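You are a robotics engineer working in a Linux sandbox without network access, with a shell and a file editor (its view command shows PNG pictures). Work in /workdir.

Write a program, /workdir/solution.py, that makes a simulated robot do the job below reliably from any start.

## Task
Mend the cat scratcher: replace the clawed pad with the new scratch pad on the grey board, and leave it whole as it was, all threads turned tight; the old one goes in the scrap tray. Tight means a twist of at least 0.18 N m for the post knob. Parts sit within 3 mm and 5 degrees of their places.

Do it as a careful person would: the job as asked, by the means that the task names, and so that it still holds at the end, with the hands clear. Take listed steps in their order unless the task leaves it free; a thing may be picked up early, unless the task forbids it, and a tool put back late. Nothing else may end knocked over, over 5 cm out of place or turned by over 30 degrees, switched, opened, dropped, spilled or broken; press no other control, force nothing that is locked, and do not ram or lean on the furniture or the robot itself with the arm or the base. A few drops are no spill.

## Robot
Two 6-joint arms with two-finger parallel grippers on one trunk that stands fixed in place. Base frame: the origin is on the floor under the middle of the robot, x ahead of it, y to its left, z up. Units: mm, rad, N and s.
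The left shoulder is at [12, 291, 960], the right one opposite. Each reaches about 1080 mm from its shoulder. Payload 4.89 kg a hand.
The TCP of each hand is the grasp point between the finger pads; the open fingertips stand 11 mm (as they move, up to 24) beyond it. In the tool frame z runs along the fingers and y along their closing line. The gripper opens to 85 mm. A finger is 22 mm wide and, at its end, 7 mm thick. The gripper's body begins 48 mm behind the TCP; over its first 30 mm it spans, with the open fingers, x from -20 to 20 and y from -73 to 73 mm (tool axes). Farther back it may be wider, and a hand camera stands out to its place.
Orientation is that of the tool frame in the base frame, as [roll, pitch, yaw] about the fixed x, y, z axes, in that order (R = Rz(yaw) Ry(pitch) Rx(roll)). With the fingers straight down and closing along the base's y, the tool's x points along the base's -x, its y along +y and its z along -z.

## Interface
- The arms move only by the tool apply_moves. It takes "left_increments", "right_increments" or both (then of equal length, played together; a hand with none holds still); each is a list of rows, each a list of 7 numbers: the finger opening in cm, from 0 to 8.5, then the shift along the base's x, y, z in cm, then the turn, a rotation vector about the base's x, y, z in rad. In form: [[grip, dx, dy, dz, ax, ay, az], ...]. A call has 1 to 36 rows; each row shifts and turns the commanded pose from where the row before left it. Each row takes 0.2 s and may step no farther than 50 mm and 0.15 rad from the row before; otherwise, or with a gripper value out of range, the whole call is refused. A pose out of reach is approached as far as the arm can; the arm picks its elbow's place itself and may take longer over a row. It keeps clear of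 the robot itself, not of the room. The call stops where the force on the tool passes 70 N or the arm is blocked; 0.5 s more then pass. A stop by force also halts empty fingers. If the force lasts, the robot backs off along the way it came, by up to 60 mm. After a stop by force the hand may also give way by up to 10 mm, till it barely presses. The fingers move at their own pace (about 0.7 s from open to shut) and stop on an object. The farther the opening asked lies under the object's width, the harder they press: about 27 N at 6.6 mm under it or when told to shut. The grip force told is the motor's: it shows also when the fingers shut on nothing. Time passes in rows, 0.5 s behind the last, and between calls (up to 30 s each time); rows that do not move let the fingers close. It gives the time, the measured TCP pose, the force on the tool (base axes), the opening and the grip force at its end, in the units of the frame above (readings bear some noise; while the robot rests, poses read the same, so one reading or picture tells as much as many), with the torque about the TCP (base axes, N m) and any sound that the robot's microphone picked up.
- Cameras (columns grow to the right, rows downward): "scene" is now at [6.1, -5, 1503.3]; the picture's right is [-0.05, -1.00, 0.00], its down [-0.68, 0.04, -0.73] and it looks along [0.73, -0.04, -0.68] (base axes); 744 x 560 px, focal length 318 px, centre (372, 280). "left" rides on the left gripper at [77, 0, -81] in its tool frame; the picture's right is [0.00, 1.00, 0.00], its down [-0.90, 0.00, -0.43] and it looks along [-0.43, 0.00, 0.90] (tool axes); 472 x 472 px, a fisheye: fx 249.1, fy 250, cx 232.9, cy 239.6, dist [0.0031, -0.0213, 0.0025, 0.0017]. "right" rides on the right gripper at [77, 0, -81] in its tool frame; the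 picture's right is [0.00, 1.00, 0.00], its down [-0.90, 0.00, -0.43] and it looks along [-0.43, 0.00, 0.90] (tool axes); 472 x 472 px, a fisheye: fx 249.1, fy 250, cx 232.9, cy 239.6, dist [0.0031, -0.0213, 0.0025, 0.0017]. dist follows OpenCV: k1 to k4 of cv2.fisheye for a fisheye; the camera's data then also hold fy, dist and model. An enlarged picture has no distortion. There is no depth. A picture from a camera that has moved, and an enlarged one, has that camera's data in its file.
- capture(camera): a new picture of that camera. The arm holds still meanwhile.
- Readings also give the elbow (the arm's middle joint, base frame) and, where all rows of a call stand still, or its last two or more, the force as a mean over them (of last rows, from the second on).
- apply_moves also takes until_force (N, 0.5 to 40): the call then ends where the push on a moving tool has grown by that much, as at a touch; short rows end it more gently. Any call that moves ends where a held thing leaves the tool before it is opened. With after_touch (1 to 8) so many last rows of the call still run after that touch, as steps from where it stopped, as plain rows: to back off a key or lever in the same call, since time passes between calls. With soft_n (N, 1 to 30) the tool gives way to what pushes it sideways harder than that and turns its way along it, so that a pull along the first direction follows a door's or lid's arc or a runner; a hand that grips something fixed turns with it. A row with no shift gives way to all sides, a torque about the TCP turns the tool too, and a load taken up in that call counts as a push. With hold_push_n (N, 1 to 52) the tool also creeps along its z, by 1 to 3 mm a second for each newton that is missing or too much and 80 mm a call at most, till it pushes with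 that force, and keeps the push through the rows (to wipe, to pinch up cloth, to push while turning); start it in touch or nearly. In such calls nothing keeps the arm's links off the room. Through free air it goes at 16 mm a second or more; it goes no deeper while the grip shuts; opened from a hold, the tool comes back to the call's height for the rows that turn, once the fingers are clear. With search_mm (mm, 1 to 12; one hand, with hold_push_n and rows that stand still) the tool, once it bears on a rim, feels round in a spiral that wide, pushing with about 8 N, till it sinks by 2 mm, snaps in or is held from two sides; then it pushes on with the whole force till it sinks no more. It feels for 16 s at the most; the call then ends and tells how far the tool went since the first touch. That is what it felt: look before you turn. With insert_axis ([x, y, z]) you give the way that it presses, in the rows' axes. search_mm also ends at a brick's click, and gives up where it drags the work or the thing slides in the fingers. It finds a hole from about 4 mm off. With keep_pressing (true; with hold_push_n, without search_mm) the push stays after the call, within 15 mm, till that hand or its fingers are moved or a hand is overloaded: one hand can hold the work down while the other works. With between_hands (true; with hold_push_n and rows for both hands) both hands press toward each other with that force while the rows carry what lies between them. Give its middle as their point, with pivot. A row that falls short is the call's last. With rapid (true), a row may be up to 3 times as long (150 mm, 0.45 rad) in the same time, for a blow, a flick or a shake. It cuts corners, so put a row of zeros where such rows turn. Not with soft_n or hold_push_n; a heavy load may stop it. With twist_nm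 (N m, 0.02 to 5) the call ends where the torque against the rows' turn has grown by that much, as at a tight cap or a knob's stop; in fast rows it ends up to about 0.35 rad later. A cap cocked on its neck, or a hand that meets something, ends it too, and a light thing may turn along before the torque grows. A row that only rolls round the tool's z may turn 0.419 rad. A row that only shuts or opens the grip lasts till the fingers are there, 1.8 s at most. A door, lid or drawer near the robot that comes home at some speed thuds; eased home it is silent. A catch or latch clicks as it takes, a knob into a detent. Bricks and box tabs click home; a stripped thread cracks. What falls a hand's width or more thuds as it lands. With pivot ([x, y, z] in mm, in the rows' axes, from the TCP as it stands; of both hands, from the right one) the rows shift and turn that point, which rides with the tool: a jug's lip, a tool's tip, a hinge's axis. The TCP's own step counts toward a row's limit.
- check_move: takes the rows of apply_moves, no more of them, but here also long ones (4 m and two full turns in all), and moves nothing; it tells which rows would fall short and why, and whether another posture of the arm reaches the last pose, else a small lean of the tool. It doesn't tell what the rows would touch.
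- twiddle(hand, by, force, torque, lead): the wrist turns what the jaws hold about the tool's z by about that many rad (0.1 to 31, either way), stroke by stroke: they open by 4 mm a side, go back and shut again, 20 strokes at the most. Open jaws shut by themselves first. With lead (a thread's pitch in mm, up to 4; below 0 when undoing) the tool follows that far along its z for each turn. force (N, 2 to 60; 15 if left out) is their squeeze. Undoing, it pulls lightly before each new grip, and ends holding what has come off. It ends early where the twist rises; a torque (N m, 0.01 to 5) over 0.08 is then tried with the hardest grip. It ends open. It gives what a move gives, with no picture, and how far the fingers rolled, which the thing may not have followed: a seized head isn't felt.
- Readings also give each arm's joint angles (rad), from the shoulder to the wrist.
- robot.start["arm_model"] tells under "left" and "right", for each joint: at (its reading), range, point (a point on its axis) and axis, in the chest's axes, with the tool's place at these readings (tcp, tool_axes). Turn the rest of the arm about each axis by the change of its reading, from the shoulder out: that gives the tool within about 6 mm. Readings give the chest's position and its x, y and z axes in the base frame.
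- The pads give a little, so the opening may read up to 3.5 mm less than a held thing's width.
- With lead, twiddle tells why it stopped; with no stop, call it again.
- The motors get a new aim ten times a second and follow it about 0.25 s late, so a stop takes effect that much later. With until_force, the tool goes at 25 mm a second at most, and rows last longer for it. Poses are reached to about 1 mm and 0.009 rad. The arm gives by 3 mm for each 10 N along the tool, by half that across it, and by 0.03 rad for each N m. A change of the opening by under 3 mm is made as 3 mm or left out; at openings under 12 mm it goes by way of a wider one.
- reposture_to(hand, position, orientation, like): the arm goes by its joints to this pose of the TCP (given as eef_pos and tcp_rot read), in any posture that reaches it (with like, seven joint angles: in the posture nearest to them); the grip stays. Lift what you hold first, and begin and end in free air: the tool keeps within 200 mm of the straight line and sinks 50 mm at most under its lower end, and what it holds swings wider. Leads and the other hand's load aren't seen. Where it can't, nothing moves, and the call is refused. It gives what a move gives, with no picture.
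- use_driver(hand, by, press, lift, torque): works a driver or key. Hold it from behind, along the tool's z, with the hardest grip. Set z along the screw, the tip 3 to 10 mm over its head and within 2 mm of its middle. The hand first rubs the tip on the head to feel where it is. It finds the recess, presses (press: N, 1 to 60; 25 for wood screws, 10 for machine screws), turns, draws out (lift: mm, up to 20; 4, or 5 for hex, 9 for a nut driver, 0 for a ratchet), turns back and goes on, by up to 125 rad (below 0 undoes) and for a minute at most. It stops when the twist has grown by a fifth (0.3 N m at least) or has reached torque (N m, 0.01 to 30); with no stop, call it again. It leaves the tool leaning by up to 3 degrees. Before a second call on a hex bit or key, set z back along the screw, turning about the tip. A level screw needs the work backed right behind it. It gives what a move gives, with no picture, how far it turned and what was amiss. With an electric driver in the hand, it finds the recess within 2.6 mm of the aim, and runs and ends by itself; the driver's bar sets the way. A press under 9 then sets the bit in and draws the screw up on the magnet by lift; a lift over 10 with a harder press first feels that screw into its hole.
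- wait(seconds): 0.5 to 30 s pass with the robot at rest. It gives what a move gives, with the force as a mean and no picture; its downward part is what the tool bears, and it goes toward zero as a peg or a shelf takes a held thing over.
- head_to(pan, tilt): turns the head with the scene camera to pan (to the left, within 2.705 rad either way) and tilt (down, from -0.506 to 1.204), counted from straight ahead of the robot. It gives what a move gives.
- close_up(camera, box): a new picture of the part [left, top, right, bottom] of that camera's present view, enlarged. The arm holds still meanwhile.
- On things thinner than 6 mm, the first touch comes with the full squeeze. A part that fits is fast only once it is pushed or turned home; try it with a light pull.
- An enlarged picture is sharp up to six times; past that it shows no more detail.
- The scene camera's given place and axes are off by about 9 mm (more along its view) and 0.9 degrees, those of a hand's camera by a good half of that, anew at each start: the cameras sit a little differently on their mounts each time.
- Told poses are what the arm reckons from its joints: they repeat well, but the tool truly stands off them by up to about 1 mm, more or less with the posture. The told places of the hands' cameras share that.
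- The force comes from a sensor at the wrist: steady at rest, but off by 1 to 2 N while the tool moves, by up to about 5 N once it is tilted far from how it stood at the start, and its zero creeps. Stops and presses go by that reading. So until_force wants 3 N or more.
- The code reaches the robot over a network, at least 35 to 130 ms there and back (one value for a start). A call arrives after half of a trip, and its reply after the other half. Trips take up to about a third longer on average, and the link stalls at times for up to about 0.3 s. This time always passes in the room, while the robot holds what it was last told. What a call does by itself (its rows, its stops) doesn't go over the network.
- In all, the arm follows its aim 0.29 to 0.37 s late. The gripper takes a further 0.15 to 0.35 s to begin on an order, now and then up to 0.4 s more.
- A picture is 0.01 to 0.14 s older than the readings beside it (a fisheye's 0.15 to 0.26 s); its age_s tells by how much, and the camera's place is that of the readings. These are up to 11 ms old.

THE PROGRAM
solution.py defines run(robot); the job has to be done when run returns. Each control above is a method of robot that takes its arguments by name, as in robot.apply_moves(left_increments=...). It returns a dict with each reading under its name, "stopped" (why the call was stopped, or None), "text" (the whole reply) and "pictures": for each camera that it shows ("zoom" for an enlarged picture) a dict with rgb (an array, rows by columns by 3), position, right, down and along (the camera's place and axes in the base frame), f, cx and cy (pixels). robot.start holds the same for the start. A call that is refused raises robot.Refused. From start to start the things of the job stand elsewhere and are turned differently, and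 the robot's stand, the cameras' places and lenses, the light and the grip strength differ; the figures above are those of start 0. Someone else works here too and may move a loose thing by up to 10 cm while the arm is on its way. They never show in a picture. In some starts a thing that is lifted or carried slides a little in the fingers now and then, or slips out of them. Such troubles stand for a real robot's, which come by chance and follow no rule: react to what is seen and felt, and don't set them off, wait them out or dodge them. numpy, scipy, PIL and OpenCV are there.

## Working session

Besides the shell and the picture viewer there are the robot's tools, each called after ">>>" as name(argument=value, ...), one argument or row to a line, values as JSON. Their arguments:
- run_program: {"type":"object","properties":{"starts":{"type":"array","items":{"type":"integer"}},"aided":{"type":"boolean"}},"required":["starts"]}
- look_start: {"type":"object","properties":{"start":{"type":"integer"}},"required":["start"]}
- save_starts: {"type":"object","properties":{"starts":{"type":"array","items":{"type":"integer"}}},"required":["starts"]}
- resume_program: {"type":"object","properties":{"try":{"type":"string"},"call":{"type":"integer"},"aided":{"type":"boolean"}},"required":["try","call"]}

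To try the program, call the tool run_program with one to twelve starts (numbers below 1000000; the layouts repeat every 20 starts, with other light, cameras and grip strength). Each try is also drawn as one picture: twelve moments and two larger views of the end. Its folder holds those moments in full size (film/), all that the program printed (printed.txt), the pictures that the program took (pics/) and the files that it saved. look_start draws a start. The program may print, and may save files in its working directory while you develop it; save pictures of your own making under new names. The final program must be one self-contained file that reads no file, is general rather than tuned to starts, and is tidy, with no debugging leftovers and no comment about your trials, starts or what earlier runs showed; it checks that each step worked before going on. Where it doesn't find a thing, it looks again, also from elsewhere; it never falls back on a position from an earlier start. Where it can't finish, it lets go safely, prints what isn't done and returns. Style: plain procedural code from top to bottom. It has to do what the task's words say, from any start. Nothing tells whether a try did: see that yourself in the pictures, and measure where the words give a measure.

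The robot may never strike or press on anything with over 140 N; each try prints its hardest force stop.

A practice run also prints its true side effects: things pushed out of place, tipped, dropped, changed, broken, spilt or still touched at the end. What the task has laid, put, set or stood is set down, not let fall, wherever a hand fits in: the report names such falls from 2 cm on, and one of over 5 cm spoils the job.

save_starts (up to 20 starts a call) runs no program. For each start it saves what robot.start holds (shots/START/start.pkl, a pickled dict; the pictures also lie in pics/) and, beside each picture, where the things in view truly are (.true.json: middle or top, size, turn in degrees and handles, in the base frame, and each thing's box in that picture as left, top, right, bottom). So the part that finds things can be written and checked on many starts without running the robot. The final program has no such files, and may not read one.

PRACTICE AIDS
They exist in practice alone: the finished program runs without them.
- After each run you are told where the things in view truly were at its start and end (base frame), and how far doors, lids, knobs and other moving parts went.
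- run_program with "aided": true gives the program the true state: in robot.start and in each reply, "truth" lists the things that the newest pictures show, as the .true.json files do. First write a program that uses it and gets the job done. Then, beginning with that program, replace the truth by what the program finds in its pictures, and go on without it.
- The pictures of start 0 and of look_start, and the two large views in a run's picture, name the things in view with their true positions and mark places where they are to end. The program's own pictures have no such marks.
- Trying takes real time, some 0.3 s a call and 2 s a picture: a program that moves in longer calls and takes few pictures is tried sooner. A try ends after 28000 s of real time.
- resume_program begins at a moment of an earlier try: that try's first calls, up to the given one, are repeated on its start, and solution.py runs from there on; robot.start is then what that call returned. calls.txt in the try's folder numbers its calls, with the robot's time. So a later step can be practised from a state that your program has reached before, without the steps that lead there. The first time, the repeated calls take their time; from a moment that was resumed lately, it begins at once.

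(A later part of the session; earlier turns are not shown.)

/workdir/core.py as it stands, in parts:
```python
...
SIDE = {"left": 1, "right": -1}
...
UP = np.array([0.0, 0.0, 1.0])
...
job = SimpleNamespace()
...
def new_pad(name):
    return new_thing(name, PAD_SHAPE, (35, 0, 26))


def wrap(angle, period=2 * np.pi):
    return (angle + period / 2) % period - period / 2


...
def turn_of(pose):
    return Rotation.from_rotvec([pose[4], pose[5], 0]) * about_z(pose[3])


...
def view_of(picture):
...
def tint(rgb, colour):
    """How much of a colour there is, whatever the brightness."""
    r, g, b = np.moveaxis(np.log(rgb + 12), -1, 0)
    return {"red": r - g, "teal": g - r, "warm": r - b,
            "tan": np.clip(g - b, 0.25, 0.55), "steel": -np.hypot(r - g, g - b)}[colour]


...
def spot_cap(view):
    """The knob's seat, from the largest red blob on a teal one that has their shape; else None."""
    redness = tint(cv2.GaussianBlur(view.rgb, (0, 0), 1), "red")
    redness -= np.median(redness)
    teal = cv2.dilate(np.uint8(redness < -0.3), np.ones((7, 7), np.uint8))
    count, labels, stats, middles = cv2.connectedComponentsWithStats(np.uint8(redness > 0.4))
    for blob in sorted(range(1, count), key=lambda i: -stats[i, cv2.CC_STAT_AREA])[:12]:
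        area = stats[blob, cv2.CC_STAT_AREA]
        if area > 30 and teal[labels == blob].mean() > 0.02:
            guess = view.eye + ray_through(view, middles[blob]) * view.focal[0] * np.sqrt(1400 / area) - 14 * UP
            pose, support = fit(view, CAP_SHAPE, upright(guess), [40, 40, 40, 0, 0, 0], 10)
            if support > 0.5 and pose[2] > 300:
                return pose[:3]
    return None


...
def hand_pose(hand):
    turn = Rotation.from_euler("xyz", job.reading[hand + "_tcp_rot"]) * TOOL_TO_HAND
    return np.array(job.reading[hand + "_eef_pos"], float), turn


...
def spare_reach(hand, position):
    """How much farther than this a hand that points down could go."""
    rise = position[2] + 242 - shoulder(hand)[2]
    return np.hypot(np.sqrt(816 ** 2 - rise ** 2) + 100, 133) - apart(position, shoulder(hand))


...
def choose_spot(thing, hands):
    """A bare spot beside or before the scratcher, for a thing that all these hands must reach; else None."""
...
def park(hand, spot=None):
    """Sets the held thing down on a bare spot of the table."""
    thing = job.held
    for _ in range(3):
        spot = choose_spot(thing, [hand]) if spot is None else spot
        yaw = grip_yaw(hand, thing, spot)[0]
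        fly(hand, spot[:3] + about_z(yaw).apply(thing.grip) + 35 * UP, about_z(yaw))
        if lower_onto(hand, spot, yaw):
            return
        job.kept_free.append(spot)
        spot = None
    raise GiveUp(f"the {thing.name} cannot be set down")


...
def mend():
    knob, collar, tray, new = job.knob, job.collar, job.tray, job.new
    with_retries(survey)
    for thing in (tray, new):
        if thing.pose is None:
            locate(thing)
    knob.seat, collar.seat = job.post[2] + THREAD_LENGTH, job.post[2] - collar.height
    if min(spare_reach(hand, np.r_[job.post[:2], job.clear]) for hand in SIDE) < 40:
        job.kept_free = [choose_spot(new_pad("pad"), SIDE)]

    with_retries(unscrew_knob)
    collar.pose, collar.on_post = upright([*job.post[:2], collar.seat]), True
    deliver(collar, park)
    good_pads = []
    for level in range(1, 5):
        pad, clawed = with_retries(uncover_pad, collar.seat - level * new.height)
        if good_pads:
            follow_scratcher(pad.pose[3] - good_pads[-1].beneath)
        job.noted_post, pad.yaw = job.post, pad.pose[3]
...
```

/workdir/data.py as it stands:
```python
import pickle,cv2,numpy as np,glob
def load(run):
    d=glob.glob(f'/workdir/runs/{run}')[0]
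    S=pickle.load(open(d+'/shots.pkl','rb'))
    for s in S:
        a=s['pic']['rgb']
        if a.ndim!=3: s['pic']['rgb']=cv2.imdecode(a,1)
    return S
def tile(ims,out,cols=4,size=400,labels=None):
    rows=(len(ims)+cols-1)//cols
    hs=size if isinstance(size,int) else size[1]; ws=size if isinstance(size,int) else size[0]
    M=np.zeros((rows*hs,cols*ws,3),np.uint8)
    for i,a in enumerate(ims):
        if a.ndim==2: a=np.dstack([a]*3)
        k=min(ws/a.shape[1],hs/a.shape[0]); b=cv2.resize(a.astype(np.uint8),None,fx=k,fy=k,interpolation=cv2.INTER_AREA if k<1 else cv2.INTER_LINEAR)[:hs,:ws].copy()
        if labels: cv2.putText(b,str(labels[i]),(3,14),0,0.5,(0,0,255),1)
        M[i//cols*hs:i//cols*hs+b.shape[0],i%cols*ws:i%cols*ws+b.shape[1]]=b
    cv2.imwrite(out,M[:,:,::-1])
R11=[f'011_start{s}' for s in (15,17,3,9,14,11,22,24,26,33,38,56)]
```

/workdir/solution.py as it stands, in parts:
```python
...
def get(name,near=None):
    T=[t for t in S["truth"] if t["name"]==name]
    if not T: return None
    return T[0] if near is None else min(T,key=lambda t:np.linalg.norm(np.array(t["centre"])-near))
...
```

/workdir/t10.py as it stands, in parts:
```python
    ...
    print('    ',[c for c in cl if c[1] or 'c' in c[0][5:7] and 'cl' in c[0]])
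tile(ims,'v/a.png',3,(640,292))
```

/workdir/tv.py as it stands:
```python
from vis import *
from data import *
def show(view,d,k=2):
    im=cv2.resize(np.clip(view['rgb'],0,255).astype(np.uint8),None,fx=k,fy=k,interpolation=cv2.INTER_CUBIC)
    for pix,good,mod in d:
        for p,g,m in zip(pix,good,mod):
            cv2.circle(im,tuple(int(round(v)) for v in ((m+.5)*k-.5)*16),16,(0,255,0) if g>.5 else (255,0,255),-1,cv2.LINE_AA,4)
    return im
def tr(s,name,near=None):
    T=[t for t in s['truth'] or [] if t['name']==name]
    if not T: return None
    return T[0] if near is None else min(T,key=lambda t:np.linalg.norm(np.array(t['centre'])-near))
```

```bash
cd /workdir; python - <<'E'
s=open('core.py').read()
s=s.replace('''        spot = choose_spot(thing, [hand]) if spot is None else spot
''','''        spot = choose_spot(thing, [hand]) if spot is None else spot
        if spot is None:
            break
''')
s=s.replace('''    if min(spare_reach(hand, np.r_[job.post[:2], job.clear]) for hand in SIDE) < 40:
        job.kept_free = [choose_spot(new_pad("pad"), SIDE)]
''','''    handover = choose_spot(new_pad("pad"), SIDE)
    if handover is not None and min(spare_reach(hand, np.r_[job.post[:2], job.clear]) for hand in SIDE) < 30:
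        job.kept_free = [handover]
''')
open('core.py','w').write(s)
s=open('t10.py').read()
s=s.replace('''    if min(spare_reach(hand, np.r_[job.post[:2], job.clear]) for hand in SIDE) < 40:
        try: job.kept_free = [choose_spot(new_pad("pad"), SIDE)];spots.append((job.new,job.kept_free[0],(255,0,255)))
        except GiveUp as e: print('   relay',e)
''','''    ho=choose_spot(new_pad("pad"), SIDE)
    if ho is None: print('   no relay')
    elif min(spare_reach(hand, np.r_[job.post[:2], job.clear]) for hand in SIDE) < 30:
        job.kept_free = [ho];spots.append((job.new,job.kept_free[0],(255,0,255)))
''')
s=s[:s.index('    cl=[]')]+"tile(ims,'v/a.png',3,(640,292))\n"
open('t10.py','w').write(s)
E
python t10.py
```

```text
011_start15 [True, True] [-0.  1.] [6. 4. 2.] left [111, 100] 1.7
011_start17 [True, True] [-2.  1.] [ 7. -6. -8.] right [48, 51] 1.5
011_start3 [True, True] [-4. -1.] [11. -3. -8.] right [-17, 75] 1.3
011_start9 [True, True] [-1. -0.] [11. -1. -4.] right [-9, 64] 1.5
011_start14 [True, True] [3. 3.] [ 4.  2. -4.] right [-3, 19] 1.5
011_start11 [True, True] [-3. -1.] [ 6. -1. -1.] left [23, -28] 1.3
011_start22 [True, True] [3. 7.] [ 24.  -6. -12.] left [112, 41] 1.6
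011_start24 [True, True] [-8. -2.] [ 9. -2.  3.] left [76, 33] 1.3
011_start26 [True, True] [1. 2.] [ 6. -0. -4.] right [18, 69] 1.5
011_start33 [True, True] [5. 3.] [ 3.  4. -2.] left [78, 13] 1.4
011_start38 [True, True] [0. 0.] [-0.  0.  2.] left [90, 14] 1.6
011_start56 [True, True] [6. 1.] [10. -5. -9.] left [65, 47] 1.9
009_start1 [True, True] [-2. -2.] [ 6. -2. -2.] left [23, -26] 1.5
009_start5 [True, True] [5. 1.] [ 1.  3. -1.] right [-81, 47] 1.8
```

View /workdir/v/a.png

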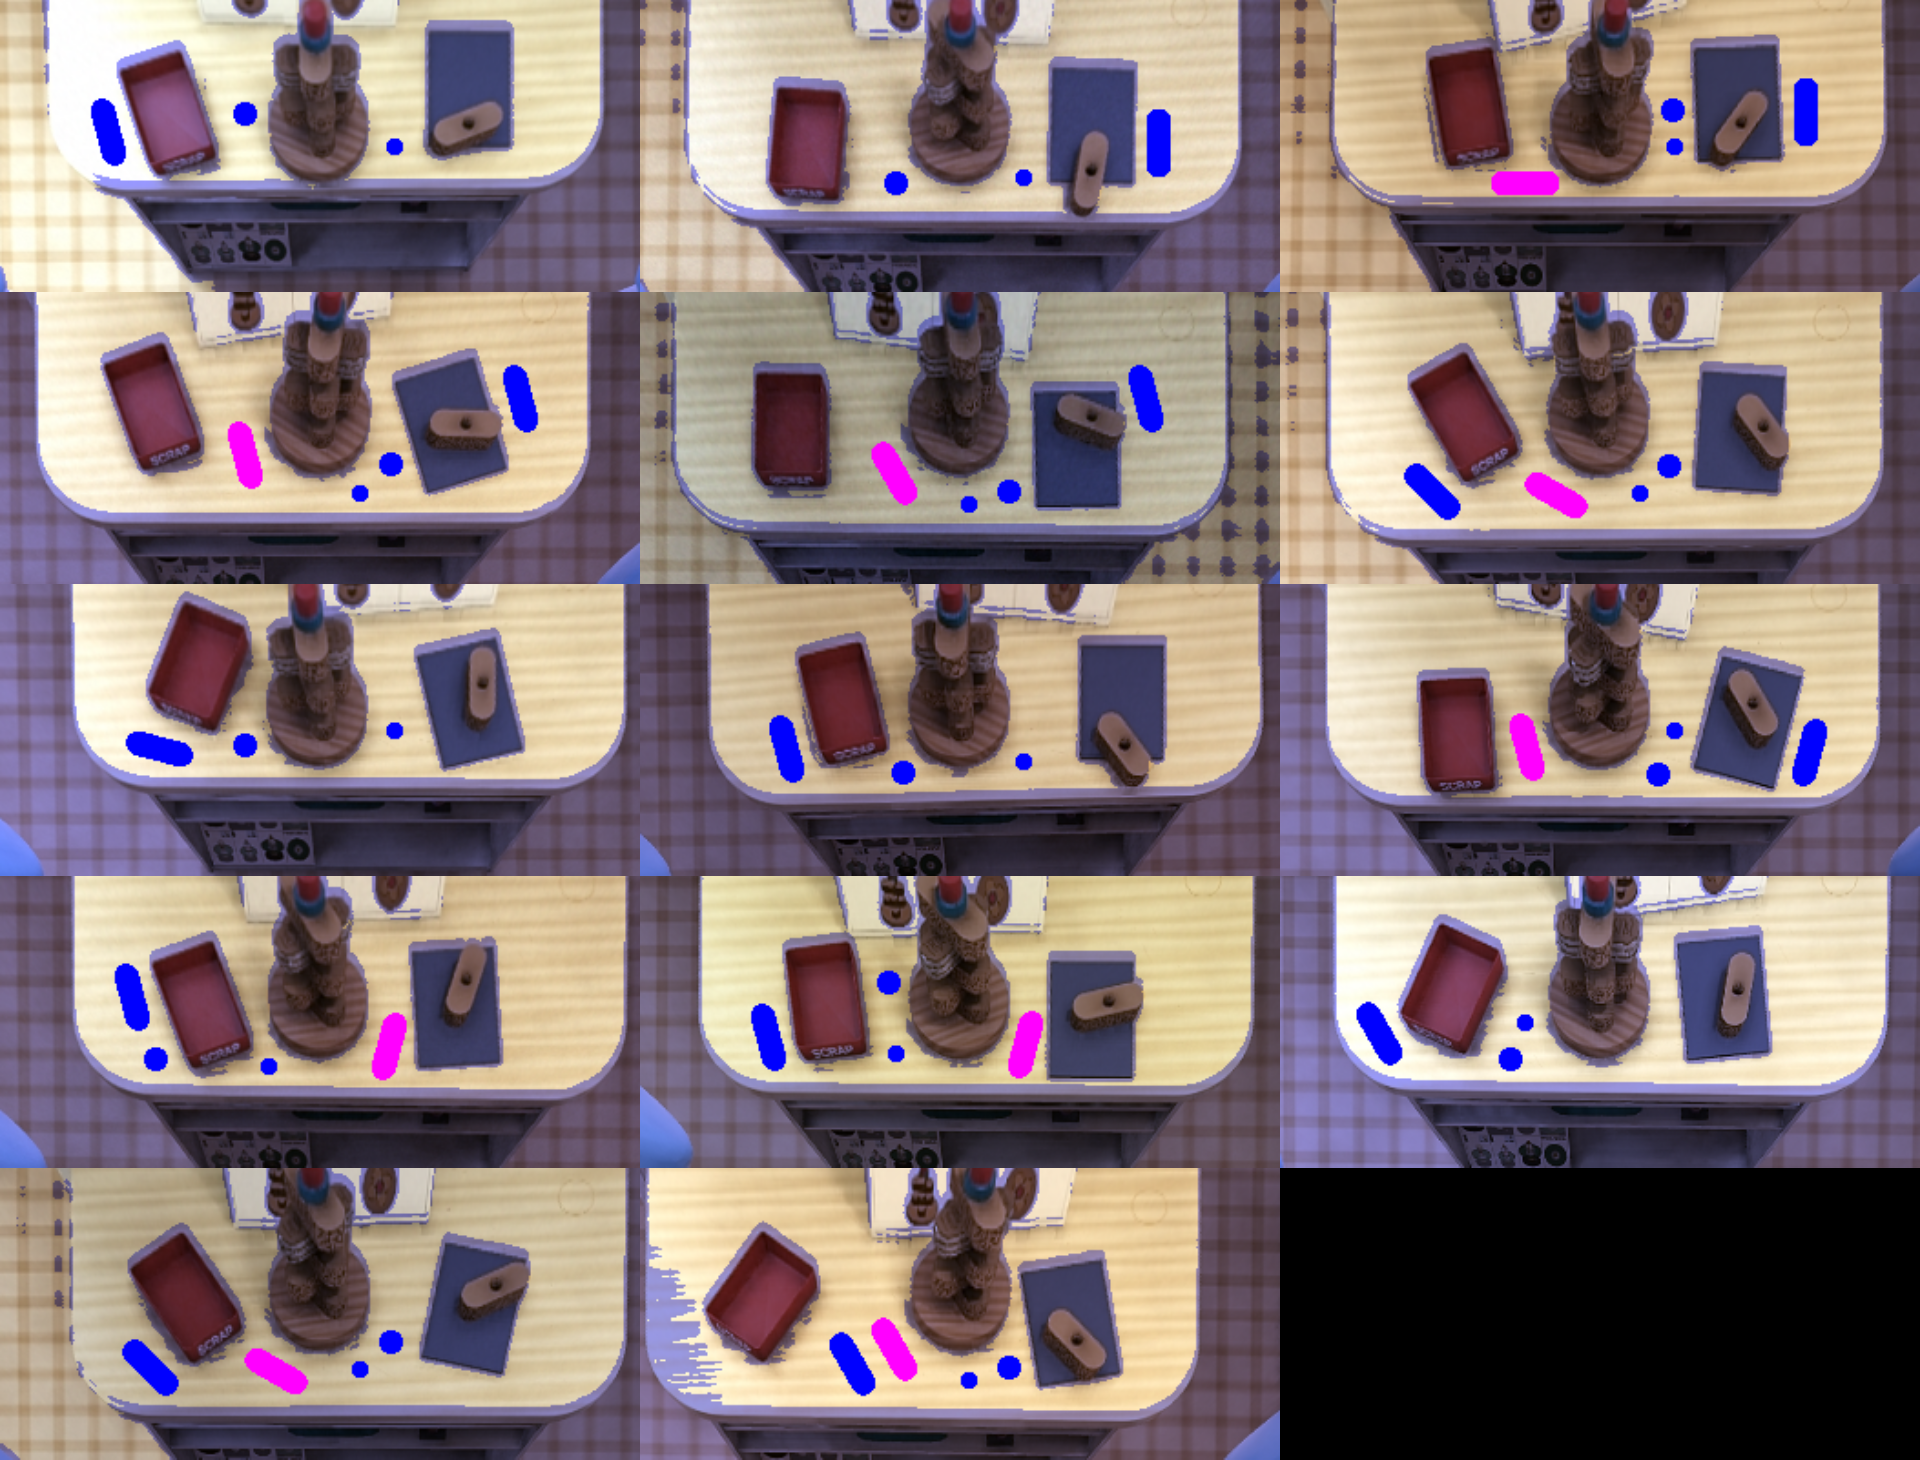

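```bash
cd /workdir; cat > dev.py <<'E'


# ================================================================ development wrapper
import pickle, time, traceback, functools
REPLAY = None
LOG, REPLIES, DEPTH, TRUTH = [], [], [0], [[]]
def log(*a):
    LOG.append(f"[{len(REPLIES):3d} {job.reading['time'] if hasattr(job,'reading') else 0:6.1f}] " + "  " * DEPTH[0] + " ".join(str(x) for x in a))
def r1(v): return np.round(np.asarray(v, float), 1).tolist()
def fmt(p): return None if p is None else f"{r1(p[:3])} {r1(np.degrees(p[3:]))}"
def pack(r):
    r = dict(r)
    r["pictures"] = {k: dict(p, rgb=cv2.imencode(".png", p["rgb"])[1]) for k, p in (r.get("pictures") or {}).items()}
    return r
def unpack(r):
    r = dict(r)
    r["pictures"] = {k: dict(p, rgb=cv2.imdecode(p["rgb"], 1)) for k, p in r["pictures"].items()}
    return r
class Proxy:
    def __init__(s, robot, old=None, upto=0):
        s.robot, s.old, s.upto = robot, old, upto
        s.start = unpack(old[0][2]) if old else robot.start
        s.Refused = robot.Refused
        REPLIES.append(("start", {}, pack(s.start)))
    def __getattr__(s, name):
        def call(**kw):
            n = len(REPLIES)
            if n <= s.upto:
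                assert s.old[n][0] == name, (n, name, s.old[n][0])
                r = unpack(s.old[n][2])
            else:
                r = getattr(s.robot, name)(**kw)
            keep = pack(r if name in ("capture", "close_up") else dict(r, pictures={}))
            REPLIES.append((name, kw, keep))
            if r.get("truth"): TRUTH[0] = r["truth"]
            for l in r.get("text", "").split("\n"):
                if "sound" in l or "short" in l: log("TEXT", l[:200])
            if name == "apply_moves":
                h = "left" if "left_increments" in kw else "right"
                o = {k: v for k, v in kw.items() if "incr" not in k}
                if o or r["stopped"]:
                    log("mv", h[0], o, "STOP " + r["stopped"][:60] if r["stopped"] else "", r[h + "_eef_pos"], "F", r[h + "_ft_force"], "Mz", r[h + "_moment"][2], "w", r[h + "_grip_width"])
            return r
        return call
def true_near(p, thing):
    key = {"post knob": "knob", "collar": "collar", "scrap tray": "scrap"}.get(thing.name, "pad")
    T = [t for t in TRUTH[0] if key in t["name"]]
    if not T or p is None: return ""
    c = p[:3] + (thing.height / 2 if key != "scrap" else 35) * UP
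    t = min(T, key=lambda t: np.linalg.norm(np.array(t.get("centre", t.get("top"))) - c))
    return f"| err {r1(c - t.get('centre', t.get('top')))} yaw {'' if thing.is_round else round(np.degrees(wrap(p[3] - np.radians(t['yaw'] + 90 * (key == 'scrap')), np.pi)), 1)} tilt {t.get('tilt')} ({t['name']})"
def true_post():
    T = [t for t in TRUTH[0] if "base" in t["name"]]
    return f"| err {r1(job.post[:2] - T[0]['centre'][:2])} base yaw {T[0]['yaw']}" if T else ""
def short(a):
    return a.name if isinstance(a, SimpleNamespace) and hasattr(a, "name") else a if isinstance(a, str) else r1(a) if isinstance(a, (float, np.ndarray)) else getattr(a, "__name__", "")
def trace(name, after=None, enter=True):
    f = globals()[name]
    @functools.wraps(f)
    def g(*a, **k):
        if enter: log(name, *[short(x) for x in a])
        DEPTH[0] += enter
        try:
            r = f(*a, **k)
        except Exception as e:
            log("!!", name, type(e).__name__, e); raise
        finally:
            DEPTH[0] -= enter
        if after: log("=" + name, after(r, *a))
        return r
    globals()[name] = g
def in_hand_log(r, hand):
    p, t = hand_pose(hand); w = np.r_[p + t.apply(r[:3]), (t * turn_of(r)).as_euler("xyz")[2], 0, 0]
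    return f"{fmt(r)} support {LASTFIT[0]:.2f} {true_near(w, job.held)}"
LASTFIT = [0]
_best = best_fit
def best_fit(fits):
    r = _best(fits); LASTFIT[0] = r[1]; return r
_fit = fit
def fit(*a, **k):
    r = _fit(*a, **k); LASTFIT[:] = [r[1], r[0]]; return r
for n in ("deliver", "take", "park", "scrap", "put_on_post", "find_again", "locate", "find_post", "unscrew_knob", "screw_knob_down", "uncover_pad"): trace(n)
trace("survey", lambda r: f"post {r1(job.post)} {true_post()} main {job.main} err {[(h, r1(job.error[h][:3]), r1(np.degrees(job.error[h][3:]))) for h in SIDE]} tray {fmt(job.tray.pose)} new {fmt(job.new.pose)}")
trace("seek", lambda r, v, t, *a: f"{r} {t.name} {fmt(t.pose)} merit {LASTFIT[0]:.2f} {true_near(t.pose, t)}", False)
trace("sight_stud", lambda r, h: f"{r} {r1(job.post)} support {LASTFIT[0]:.2f} {true_post()}", False)
trace("fit_on_post", lambda r, v, t, *a: f"{t.name} {fmt(r[0])} support {r[1]:.2f} {true_near(r[0], t)}", False)
trace("pose_in_hand", in_hand_log, False)
trace("straddle_knob", lambda r, *a: f"rise {r:.2f} support {LASTFIT[0]:.2f} {fmt(job.knob.pose)} {true_near(job.knob.pose, job.knob)} {true_post()}", False)
trace("is_clawed", lambda r, *a: r, False)
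trace("twist_tight", lambda r, h: (r, [(x[2][h + "_moment"][2]) for x in REPLIES[-45:] if x[0] == "apply_moves" and len(x[1][h + "_increments"]) == 2 and abs(x[1][h + "_increments"][0][6] + 0.04) < 1e-6], true_post()))
trace("set_fingers", lambda r, h, o: f"{o} w {job.reading[h + '_grip_width']} gf {job.reading[h + '_gripper_force']} F {job.reading[h + '_ft_force']} at {job.reading[h + '_eef_pos']} lastfit {LASTFIT[0]:.2f} {fmt(LASTFIT[1])}", False)
_run = run
def run(robot):
    t0 = time.time()
    old = pickle.load(open(f"/workdir/runs/{REPLAY[0]}/replies.pkl", "rb")) if REPLAY else None
    try:
        _run(Proxy(robot, old, REPLAY[1] if REPLAY else 0))
    except Exception:
        print(traceback.format_exc()[-1500:])
    finally:
        open("log.txt", "w").write("\n".join(LOG) + "\n")
        pickle.dump(REPLIES, open("replies.pkl", "wb"))
        print("calls", len(REPLIES) - 1, "sim", job.reading["time"], "real", round(time.time() - t0))
E
cat > mk.sh <<'E'
#!/bin/bash
# mk.sh [run call]
cat /workdir/core.py /workdir/dev.py > /workdir/solution.py
if [ -n "$1" ]; then sed -i "s/^REPLAY = None/REPLAY = ('$1', $2)/" /workdir/solution.py; fi
python -m pyflakes /workdir/core.py 2>/dev/null; python -c "import ast;ast.parse(open('/workdir/solution.py').read())"
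E
chmod +x mk.sh; ./mk.sh
```

```text
(no output)
```

>>> run_program(
  starts=[0,1,5,17],
  aided=true,
)

```text
start 0: the program ran to its end; ended at 27 s after 39 calls; force stops 0; side effects: none; picture: runs/012_start0/film.png
truly, at the start (base frame, mm): scratcher base middle [728.0, -63.0, 844.0], turned -88.0 degrees; scratch pad middle [728.0, -63.0, 785.0], turned -148.0 degrees; scratch pad middle [728.0, -63.0, 815.0], turned -58.0 degrees; scratch pad middle [728.0, -63.0, 845.0], turned -148.0 degrees; scratch pad middle [838.0, -358.0, 761.0], turned -72.0 degrees; scratch pad middle [728.0, -63.0, 905.0], turned -158.0 degrees; post collar middle [728.0, -63.0, 927.0], turned -88.0 degrees; post knob middle [728.0, -63.0, 949.0], turned -88.0 degrees; clawed pad middle [728.0, -63.0, 875.0], turned -68.0 degrees; scrap top [744.0, 232.0, 744.0], turned -102.0 degrees
truly, at the end (base frame, mm): scratcher base middle [728.0, -63.0, 844.0], turned -88.0 degrees; scratch pad middle [728.0, -63.0, 785.0], turned -148.0 degrees; scratch pad middle [728.0, -63.0, 815.0], turned -58.0 degrees; scratch pad middle [728.0, -63.0, 845.0], turned -148.0 degrees; scratch pad middle [838.0, -358.0, 761.0], turned -72.0 degrees; scratch pad middle [728.0, -63.0, 905.0], turned -158.0 degrees; post collar middle [728.0, -63.0, 927.0], turned -88.0 degrees; post knob middle [728.0, -63.0, 949.0], turned -88.0 degrees; clawed pad middle [728.0, -63.0, 875.0], turned -68.0 degrees; scrap top [744.0, 232.0, 744.0], turned -102.0 degrees
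Trying again: the scratcher is not in view.
Trying again: the scratcher is not in view.
Trying again: the scratcher is not in view.
Stopped: the scratcher is not in view. Not done: taking the clawed pad to the scrap tray, fitting the new pad, putting the other parts back, tightening the knob.
calls 39 sim 27.1 real 43

start 1: the program ran to its end; ended at 30 s after 39 calls; force stops 0; side effects: none; picture: runs/012_start1/film.png
truly, at the start (base frame, mm): scratcher base middle [831.0, 51.0, 844.0], turned -78.0 degrees; scratch pad middle [831.0, 51.0, 785.0], turned -138.0 degrees; scratch pad middle [831.0, 51.0, 815.0], turned -48.0 degrees; scratch pad middle [831.0, 51.0, 845.0], turned -138.0 degrees; scratch pad middle [832.0, -317.0, 761.0], turned -66.0 degrees; scratch pad middle [831.0, 51.0, 905.0], turned -148.0 degrees; post collar middle [831.0, 51.0, 927.0], turned -78.0 degrees; post knob middle [831.0, 51.0, 949.0], turned -78.0 degrees; clawed pad middle [831.0, 51.0, 875.0], turned -58.0 degrees; scrap top [822.0, 335.0, 744.0], turned -55.0 degrees
truly, at the end (base frame, mm): scratcher base middle [831.0, 51.0, 844.0], turned -78.0 degrees; scratch pad middle [831.0, 51.0, 785.0], turned -138.0 degrees; scratch pad middle [831.0, 51.0, 815.0], turned -48.0 degrees; scratch pad middle [831.0, 51.0, 845.0], turned -138.0 degrees; scratch pad middle [832.0, -317.0, 761.0], turned -66.0 degrees; scratch pad middle [831.0, 51.0, 905.0], turned -148.0 degrees; post collar middle [831.0, 51.0, 927.0], turned -78.0 degrees; post knob middle [831.0, 51.0, 949.0], turned -78.0 degrees; clawed pad middle [831.0, 51.0, 875.0], turned -58.0 degrees; scrap top [822.0, 335.0, 744.0], turned -55.0 degrees
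Trying again: the scratcher is not in view.
Trying again: the scratcher is not in view.
Trying again: the scratcher is not in view.
Stopped: the scratcher is not in view. Not done: taking the clawed pad to the scrap tray, fitting the new pad, putting the other parts back, tightening the knob.
calls 39 sim 29.8 real 45

start 5: the program ran to its end; ended at 28 s after 39 calls; force stops 0; side effects: none; picture: runs/012_start5/film.png
truly, at the start (base frame, mm): scratcher base middle [839.0, -136.0, 844.0], turned -87.0 degrees; scratch pad middle [839.0, -136.0, 785.0], turned -147.0 degrees; scratch pad middle [839.0, -136.0, 815.0], turned -57.0 degrees; scratch pad middle [839.0, -136.0, 845.0], turned -147.0 degrees; scratch pad middle [731.0, -379.0, 761.0], turned -135.0 degrees; scratch pad middle [839.0, -136.0, 905.0], turned -157.0 degrees; post collar middle [839.0, -136.0, 927.0], turned -87.0 degrees; post knob middle [839.0, -136.0, 949.0], turned -87.0 degrees; clawed pad middle [839.0, -136.0, 875.0], turned -67.0 degrees; scrap top [825.0, 287.0, 744.0], turned -125.0 degrees; grey board middle [799.0, -381.0, 743.0], turned -80.0 degrees
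truly, at the end (base frame, mm): scratcher base middle [839.0, -136.0, 844.0], turned -87.0 degrees; scratch pad middle [839.0, -136.0, 785.0], turned -147.0 degrees; scratch pad middle [839.0, -136.0, 815.0], turned -57.0 degrees; scratch pad middle [839.0, -136.0, 845.0], turned -147.0 degrees; scratch pad middle [731.0, -379.0, 761.0], turned -135.0 degrees; scratch pad middle [839.0, -136.0, 905.0], turned -157.0 degrees; post collar middle [839.0, -136.0, 927.0], turned -87.0 degrees; post knob middle [839.0, -136.0, 949.0], turned -87.0 degrees; clawed pad middle [839.0, -136.0, 875.0], turned -67.0 degrees; scrap top [825.0, 287.0, 744.0], turned -125.0 degrees
Trying again: the scratcher is not in view.
Trying again: the scratcher is not in view.
Trying again: the scratcher is not in view.
Stopped: the scratcher is not in view. Not done: taking the clawed pad to the scrap tray, fitting the new pad, putting the other parts back, tightening the knob.
calls 39 sim 27.9 real 43

start 17: the program ran to its end; ended at 27 s after 39 calls; force stops 0; side effects: none; picture: runs/012_start17/film.png
truly, at the start (base frame, mm): scratcher base middle [774.0, -3.0, 844.0], turned -72.0 degrees; scratch pad middle [774.0, -3.0, 785.0], turned -132.0 degrees; scratch pad middle [774.0, -3.0, 815.0], turned -42.0 degrees; scratch pad middle [774.0, -3.0, 845.0], turned -132.0 degrees; scratch pad middle [673.0, -278.0, 761.0], turned 172.0 degrees; scratch pad middle [774.0, -3.0, 905.0], turned -142.0 degrees; post collar middle [774.0, -3.0, 927.0], turned -72.0 degrees; post knob middle [774.0, -3.0, 949.0], turned -72.0 degrees; clawed pad middle [774.0, -3.0, 875.0], turned -52.0 degrees; scrap top [739.0, 321.0, 744.0], turned -94.0 degrees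; scrap tray middle [739.0, 321.0, 757.0], turned -94.0 degrees
truly, at the end (base frame, mm): scratcher base middle [774.0, -3.0, 844.0], turned -72.0 degrees; scratch pad middle [774.0, -3.0, 785.0], turned -132.0 degrees; scratch pad middle [774.0, -3.0, 815.0], turned -42.0 degrees; scratch pad middle [774.0, -3.0, 845.0], turned -132.0 degrees; scratch pad middle [673.0, -278.0, 761.0], turned 172.0 degrees; scratch pad middle [774.0, -3.0, 905.0], turned -142.0 degrees; post collar middle [774.0, -3.0, 927.0], turned -72.0 degrees; post knob middle [774.0, -3.0, 949.0], turned -72.0 degrees; clawed pad middle [774.0, -3.0, 875.0], turned -52.0 degrees; scrap top [739.0, 321.0, 744.0], turned -94.0 degrees
Trying again: the scratcher is not in view.
Trying again: the scratcher is not in view.
Trying again: the scratcher is not in view.
Stopped: the scratcher is not in view. Not done: taking the clawed pad to the scrap tray, fitting the new pad, putting the other parts back, tightening the knob.
calls 39 sim 27.2 real 43
```

```bash
cd /workdir; cat > rp.py <<'E'
import pickle,cv2,numpy as np,glob
def replies(run):
    R=pickle.load(open(glob.glob(f'/workdir/runs/{run}')[0]+'/replies.pkl','rb'))
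    return R
def pic(R,i):
    P=R[i][2]['pictures'];k='zoom' if 'zoom' in P else R[i][1]['camera'];p=dict(P[k]);p['rgb']=cv2.imdecode(p['rgb'],1);return p
if __name__=='__main__':
    import sys
    from data import tile
    R=replies(sys.argv[1]);a,b=int(sys.argv[2]),int(sys.argv[3])
    I=[i for i in range(a,min(b+1,len(R))) if R[i][0] in('capture','close_up')]
    tile([pic(R,i)['rgb'] for i in I],'/workdir/v/a.png',min(len(I),4),400,I);print(I)
E
python rp.py 012_start0 1 13; python - <<'E'
from rp import *
from core import *
R=replies('012_start0')
print(R[6][1],{k:v for k,v in pic(R,6).items() if k!='rgb'},pic(R,6)['rgb'].shape)
print(spot_cap(view_of(pic(R,5))))
E
```

```text
[4, 5, 7, 8, 10, 11, 13]Traceback (most recent call last):
  File "<stdin>", line 4, in <module>
  File "/workdir/rp.py", line 6, in pic
    P=R[i][2]['pictures'];k='zoom' if 'zoom' in P else R[i][1]['camera'];p=dict(P[k]);p['rgb']=cv2.imdecode(p['rgb'],1);return p
                                                       ~~~~~~~^^^^^^^^^^
KeyError: 'camera'
```

View /workdir/v/a.png

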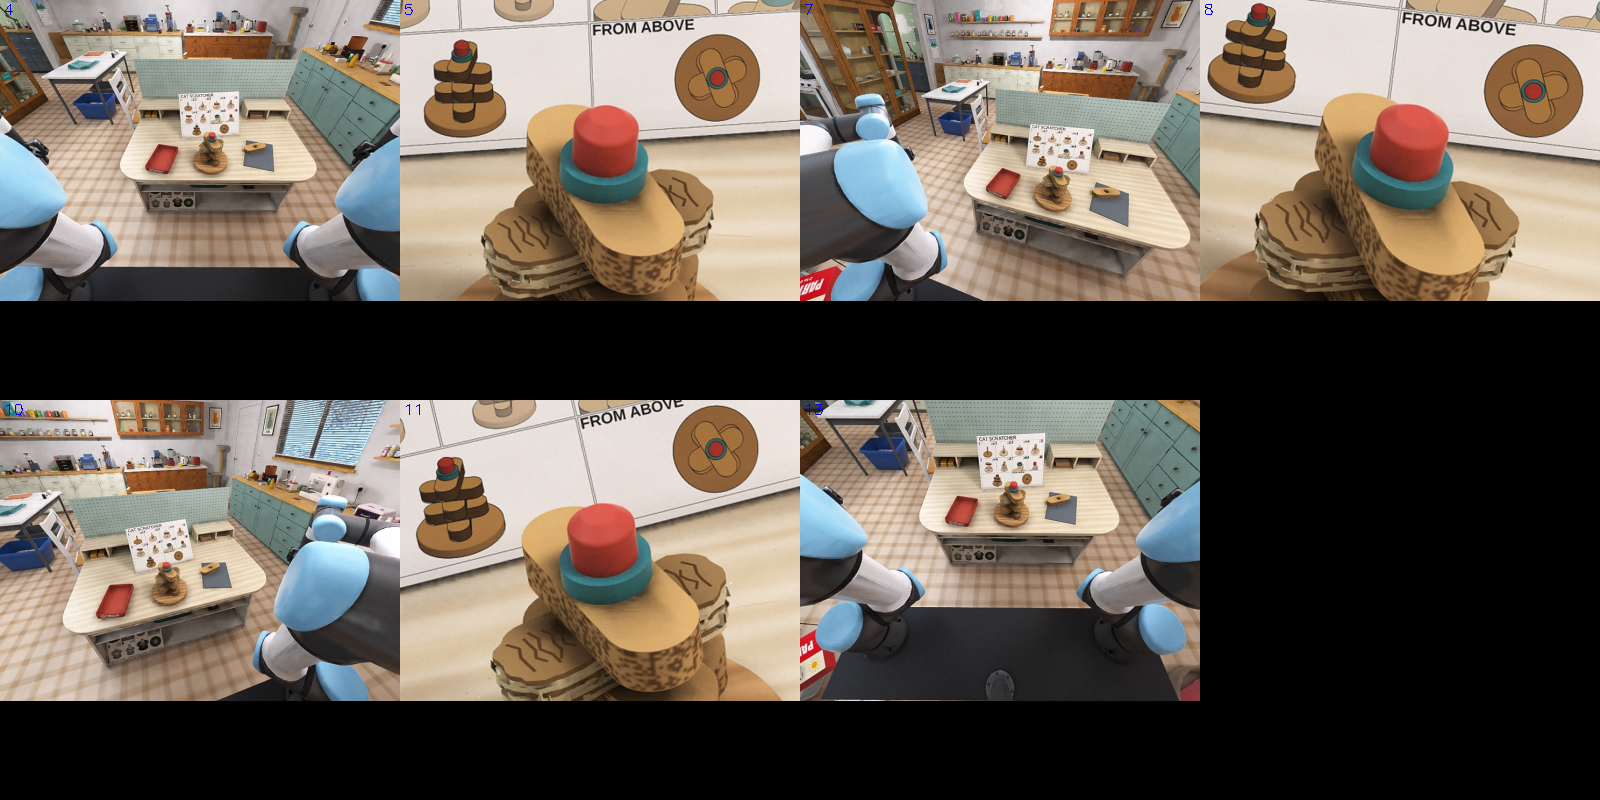

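```bash
cd /workdir; python - <<'E'
from rp import *
from core import *
R=replies('012_start0')
view=view_of(pic(R,5))
redness = tint(cv2.GaussianBlur(view.rgb, (0, 0), 1), "red");print(np.median(redness))
redness -= np.median(redness)
teal = cv2.dilate(np.uint8(redness < -0.3), np.ones((7, 7), np.uint8))
count, labels, stats, middles = cv2.connectedComponentsWithStats(np.uint8(redness > 0.4))
for blob in sorted(range(1, count), key=lambda i: -stats[i, cv2.CC_STAT_AREA])[:4]:
    print(stats[blob],teal[labels == blob].mean())
E
```

```text
0.09107995
[  322   197   121   132 13618] 0.01799089440446468
[101  75  28  29 676] 0.11390532544378698
[577 131  27  28 602] 0.3272425249169435
```

```bash
cd /workdir; python - <<'E'
s=open('core.py').read()
s=s.replace('''    teal = cv2.dilate(np.uint8(redness < -0.3), np.ones((7, 7), np.uint8))
''','''    from_teal = cv2.distanceTransform(np.uint8(redness > -0.3), cv2.DIST_L2, 3)
''')
s=s.replace('''        if area > 30 and teal[labels == blob].mean() > 0.02:
''','''        if area > 30 and np.mean(from_teal[labels == blob] < 3 + np.sqrt(area) / 10) > 0.03:
''')
open('core.py','w').write(s)
E
python - <<'E'
from rp import *
from core import *
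for s in (0,1,5,17):
    R=replies(f'012_start{s}')
    print([spot_cap(view_of(pic(R,i))).round(1) for i in range(1,15) if R[i][0] in('capture','close_up')][:4])
E
./mk.sh
```

```text
[array([742.6, -65.7, 918.1]), array([732.7, -66.4, 923.7]), array([742. , -63.3, 918.7]), array([732.1, -63.5, 925. ])]
[array([844.3,  43.9, 926.4]), array([829.3,  42.2, 935.3]), array([837.8,  43.8, 932.6]), array([831.5,  42.2, 935.4])]
[array([ 837.8, -135.5,  943.6]), array([ 844.4, -137.9,  936.3]), array([ 842.1, -133. ,  936.3]), array([ 841.6, -134.4,  934.7])]
[array([780.2,  -7.9, 905.1]), array([763.1,  -9. , 916. ]), array([779. , -11. , 906.4]), array([763.4, -11.5, 917.3])]
```

>>> run_program(
  starts=[0,1,5,17],
  aided=true,
)

```text
start 0: the program ran to its end; ended at 616 s after 378 calls; force stops 0; side effects: none; picture: runs/013_start0/film.png
truly, at the start (base frame, mm): scratcher base middle [728.0, -63.0, 844.0], turned -88.0 degrees; scratch pad middle [728.0, -63.0, 785.0], turned -148.0 degrees; scratch pad middle [728.0, -63.0, 815.0], turned -58.0 degrees; scratch pad middle [728.0, -63.0, 845.0], turned -148.0 degrees; scratch pad middle [838.0, -358.0, 761.0], turned -72.0 degrees; scratch pad middle [728.0, -63.0, 905.0], turned -158.0 degrees; post collar middle [728.0, -63.0, 927.0], turned -88.0 degrees; post knob middle [728.0, -63.0, 949.0], turned -88.0 degrees; clawed pad middle [728.0, -63.0, 875.0], turned -68.0 degrees; scrap top [744.0, 232.0, 744.0], turned -102.0 degrees
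truly, at the end (base frame, mm): scratcher base middle [742.0, -60.0, 844.0], turned -76.0 degrees; scratch pad middle [743.0, -60.0, 785.0], turned -137.0 degrees; scratch pad middle [743.0, -60.0, 815.0], turned -47.0 degrees; scratch pad middle [743.0, -60.0, 845.0], turned -137.0 degrees; scratch pad middle [743.0, -60.0, 875.0], turned -56.0 degrees; scratch pad middle [742.0, -59.0, 905.0], turned -147.0 degrees; post collar middle [742.0, -60.0, 927.0], turned -78.0 degrees; post knob middle [742.0, -60.0, 949.0], turned 128.0 degrees; clawed pad middle [743.0, 231.0, 759.0], turned 168.0 degrees; scrap top [744.0, 231.0, 744.0], turned -102.0 degrees
truly, parts that move: gift box right front ear turns from 90 (shut) to 0 (open) degrees: 0 at the start, 0 to 0 on the way, 0 at the end; gift box front wall turns from 90 (shut) to 0 (open) degrees: -0 at the start, -0 to -0 on the way, -0 at the end
The scratcher is mended.
calls 378 sim 616.3 real 1952

start 1: the program ran to its end; ended at 739 s after 416 calls; force stops 0; side effects: none; picture: runs/013_start1/film.png
truly, at the start (base frame, mm): scratcher base middle [831.0, 51.0, 844.0], turned -78.0 degrees; scratch pad middle [831.0, 51.0, 785.0], turned -138.0 degrees; scratch pad middle [831.0, 51.0, 815.0], turned -48.0 degrees; scratch pad middle [831.0, 51.0, 845.0], turned -138.0 degrees; scratch pad middle [832.0, -317.0, 761.0], turned -66.0 degrees; scratch pad middle [831.0, 51.0, 905.0], turned -148.0 degrees; post collar middle [831.0, 51.0, 927.0], turned -78.0 degrees; post knob middle [831.0, 51.0, 949.0], turned -78.0 degrees; clawed pad middle [831.0, 51.0, 875.0], turned -58.0 degrees; scrap top [822.0, 335.0, 744.0], turned -55.0 degrees
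truly, at the end (base frame, mm): scratcher base middle [832.0, 53.0, 844.0], turned -77.0 degrees; scratch pad middle [832.0, 53.0, 785.0], turned -137.0 degrees; scratch pad middle [832.0, 53.0, 815.0], turned -47.0 degrees; scratch pad middle [832.0, 53.0, 845.0], turned -137.0 degrees; scratch pad middle [831.0, 53.0, 875.0], turned 122.0 degrees; scratch pad middle [832.0, 54.0, 905.0], turned -147.0 degrees; post collar middle [831.0, 53.0, 927.0], turned -77.0 degrees; post knob middle [832.0, 53.0, 949.0], turned 149.0 degrees; clawed pad middle [824.0, 336.0, 759.0], turned -145.0 degrees; scrap top [822.0, 335.0, 744.0], turned -55.0 degrees
truly, parts that move: gift box right front ear turns from 90 (shut) to 0 (open) degrees: 0 at the start, 0 to 0 on the way, 0 at the end
The scratcher is mended.
calls 416 sim 739.0 real 2196

start 5: the program ran to its end; ended at 56 s after 36 calls; force stops 0; side effects: none; picture: runs/013_start5/film.png
truly, at the start (base frame, mm): scratcher base middle [839.0, -136.0, 844.0], turned -87.0 degrees; scratch pad middle [839.0, -136.0, 785.0], turned -147.0 degrees; scratch pad middle [839.0, -136.0, 815.0], turned -57.0 degrees; scratch pad middle [839.0, -136.0, 845.0], turned -147.0 degrees; scratch pad middle [731.0, -379.0, 761.0], turned -135.0 degrees; scratch pad middle [839.0, -136.0, 905.0], turned -157.0 degrees; post collar middle [839.0, -136.0, 927.0], turned -87.0 degrees; post knob middle [839.0, -136.0, 949.0], turned -87.0 degrees; clawed pad middle [839.0, -136.0, 875.0], turned -67.0 degrees; scrap top [825.0, 287.0, 744.0], turned -125.0 degrees; grey board middle [799.0, -381.0, 743.0], turned -80.0 degrees
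truly, at the end (base frame, mm): scratcher base middle [839.0, -136.0, 844.0], turned -87.0 degrees; scratch pad middle [839.0, -136.0, 785.0], turned -147.0 degrees; scratch pad middle [839.0, -136.0, 815.0], turned -57.0 degrees; scratch pad middle [839.0, -136.0, 845.0], turned -147.0 degrees; scratch pad middle [731.0, -379.0, 761.0], turned -135.0 degrees; scratch pad middle [839.0, -136.0, 905.0], turned -157.0 degrees; post collar middle [839.0, -136.0, 927.0], turned -87.0 degrees; post knob middle [839.0, -136.0, 949.0], turned -87.0 degrees; clawed pad middle [839.0, -136.0, 875.0], turned -67.0 degrees; scrap top [825.0, 287.0, 744.0], turned -125.0 degrees
Trying again: the knob is not in the hand camera's view.
Trying again: the knob is not in the hand camera's view.
Trying again: the knob is not in the hand camera's view.
Stopped: the knob is not in the hand camera's view. Not done: taking the clawed pad to the scrap tray, fitting the new pad, putting the other parts back, tightening the knob.
calls 36 sim 56.5 real 63

start 17: the program ran to its end; ended at 620 s after 372 calls; force stops 0; side effects: none; picture: runs/013_start17/film.png
truly, at the start (base frame, mm): scratcher base middle [774.0, -3.0, 844.0], turned -72.0 degrees; scratch pad middle [774.0, -3.0, 785.0], turned -132.0 degrees; scratch pad middle [774.0, -3.0, 815.0], turned -42.0 degrees; scratch pad middle [774.0, -3.0, 845.0], turned -132.0 degrees; scratch pad middle [673.0, -278.0, 761.0], turned 172.0 degrees; scratch pad middle [774.0, -3.0, 905.0], turned -142.0 degrees; post collar middle [774.0, -3.0, 927.0], turned -72.0 degrees; post knob middle [774.0, -3.0, 949.0], turned -72.0 degrees; clawed pad middle [774.0, -3.0, 875.0], turned -52.0 degrees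; scrap top [739.0, 321.0, 744.0], turned -94.0 degrees; scrap tray middle [739.0, 321.0, 757.0], turned -94.0 degrees
truly, at the end (base frame, mm): scratcher base middle [773.0, -3.0, 844.0], turned -72.0 degrees; scratch pad middle [773.0, -3.0, 785.0], turned -132.0 degrees; scratch pad middle [773.0, -3.0, 815.0], turned -42.0 degrees; scratch pad middle [773.0, -3.0, 845.0], turned -132.0 degrees; scratch pad middle [773.0, -3.0, 875.0], turned 130.0 degrees; scratch pad middle [773.0, -3.0, 905.0], turned -142.0 degrees; post collar middle [773.0, -4.0, 927.0], turned -72.0 degrees; post knob middle [773.0, -3.0, 949.0], turned 140.0 degrees; clawed pad middle [737.0, 320.0, 759.0], turned 176.0 degrees; scrap top [739.0, 321.0, 744.0], turned -94.0 degrees
The scratcher is mended.
calls 372 sim 620.4 real 1835
```

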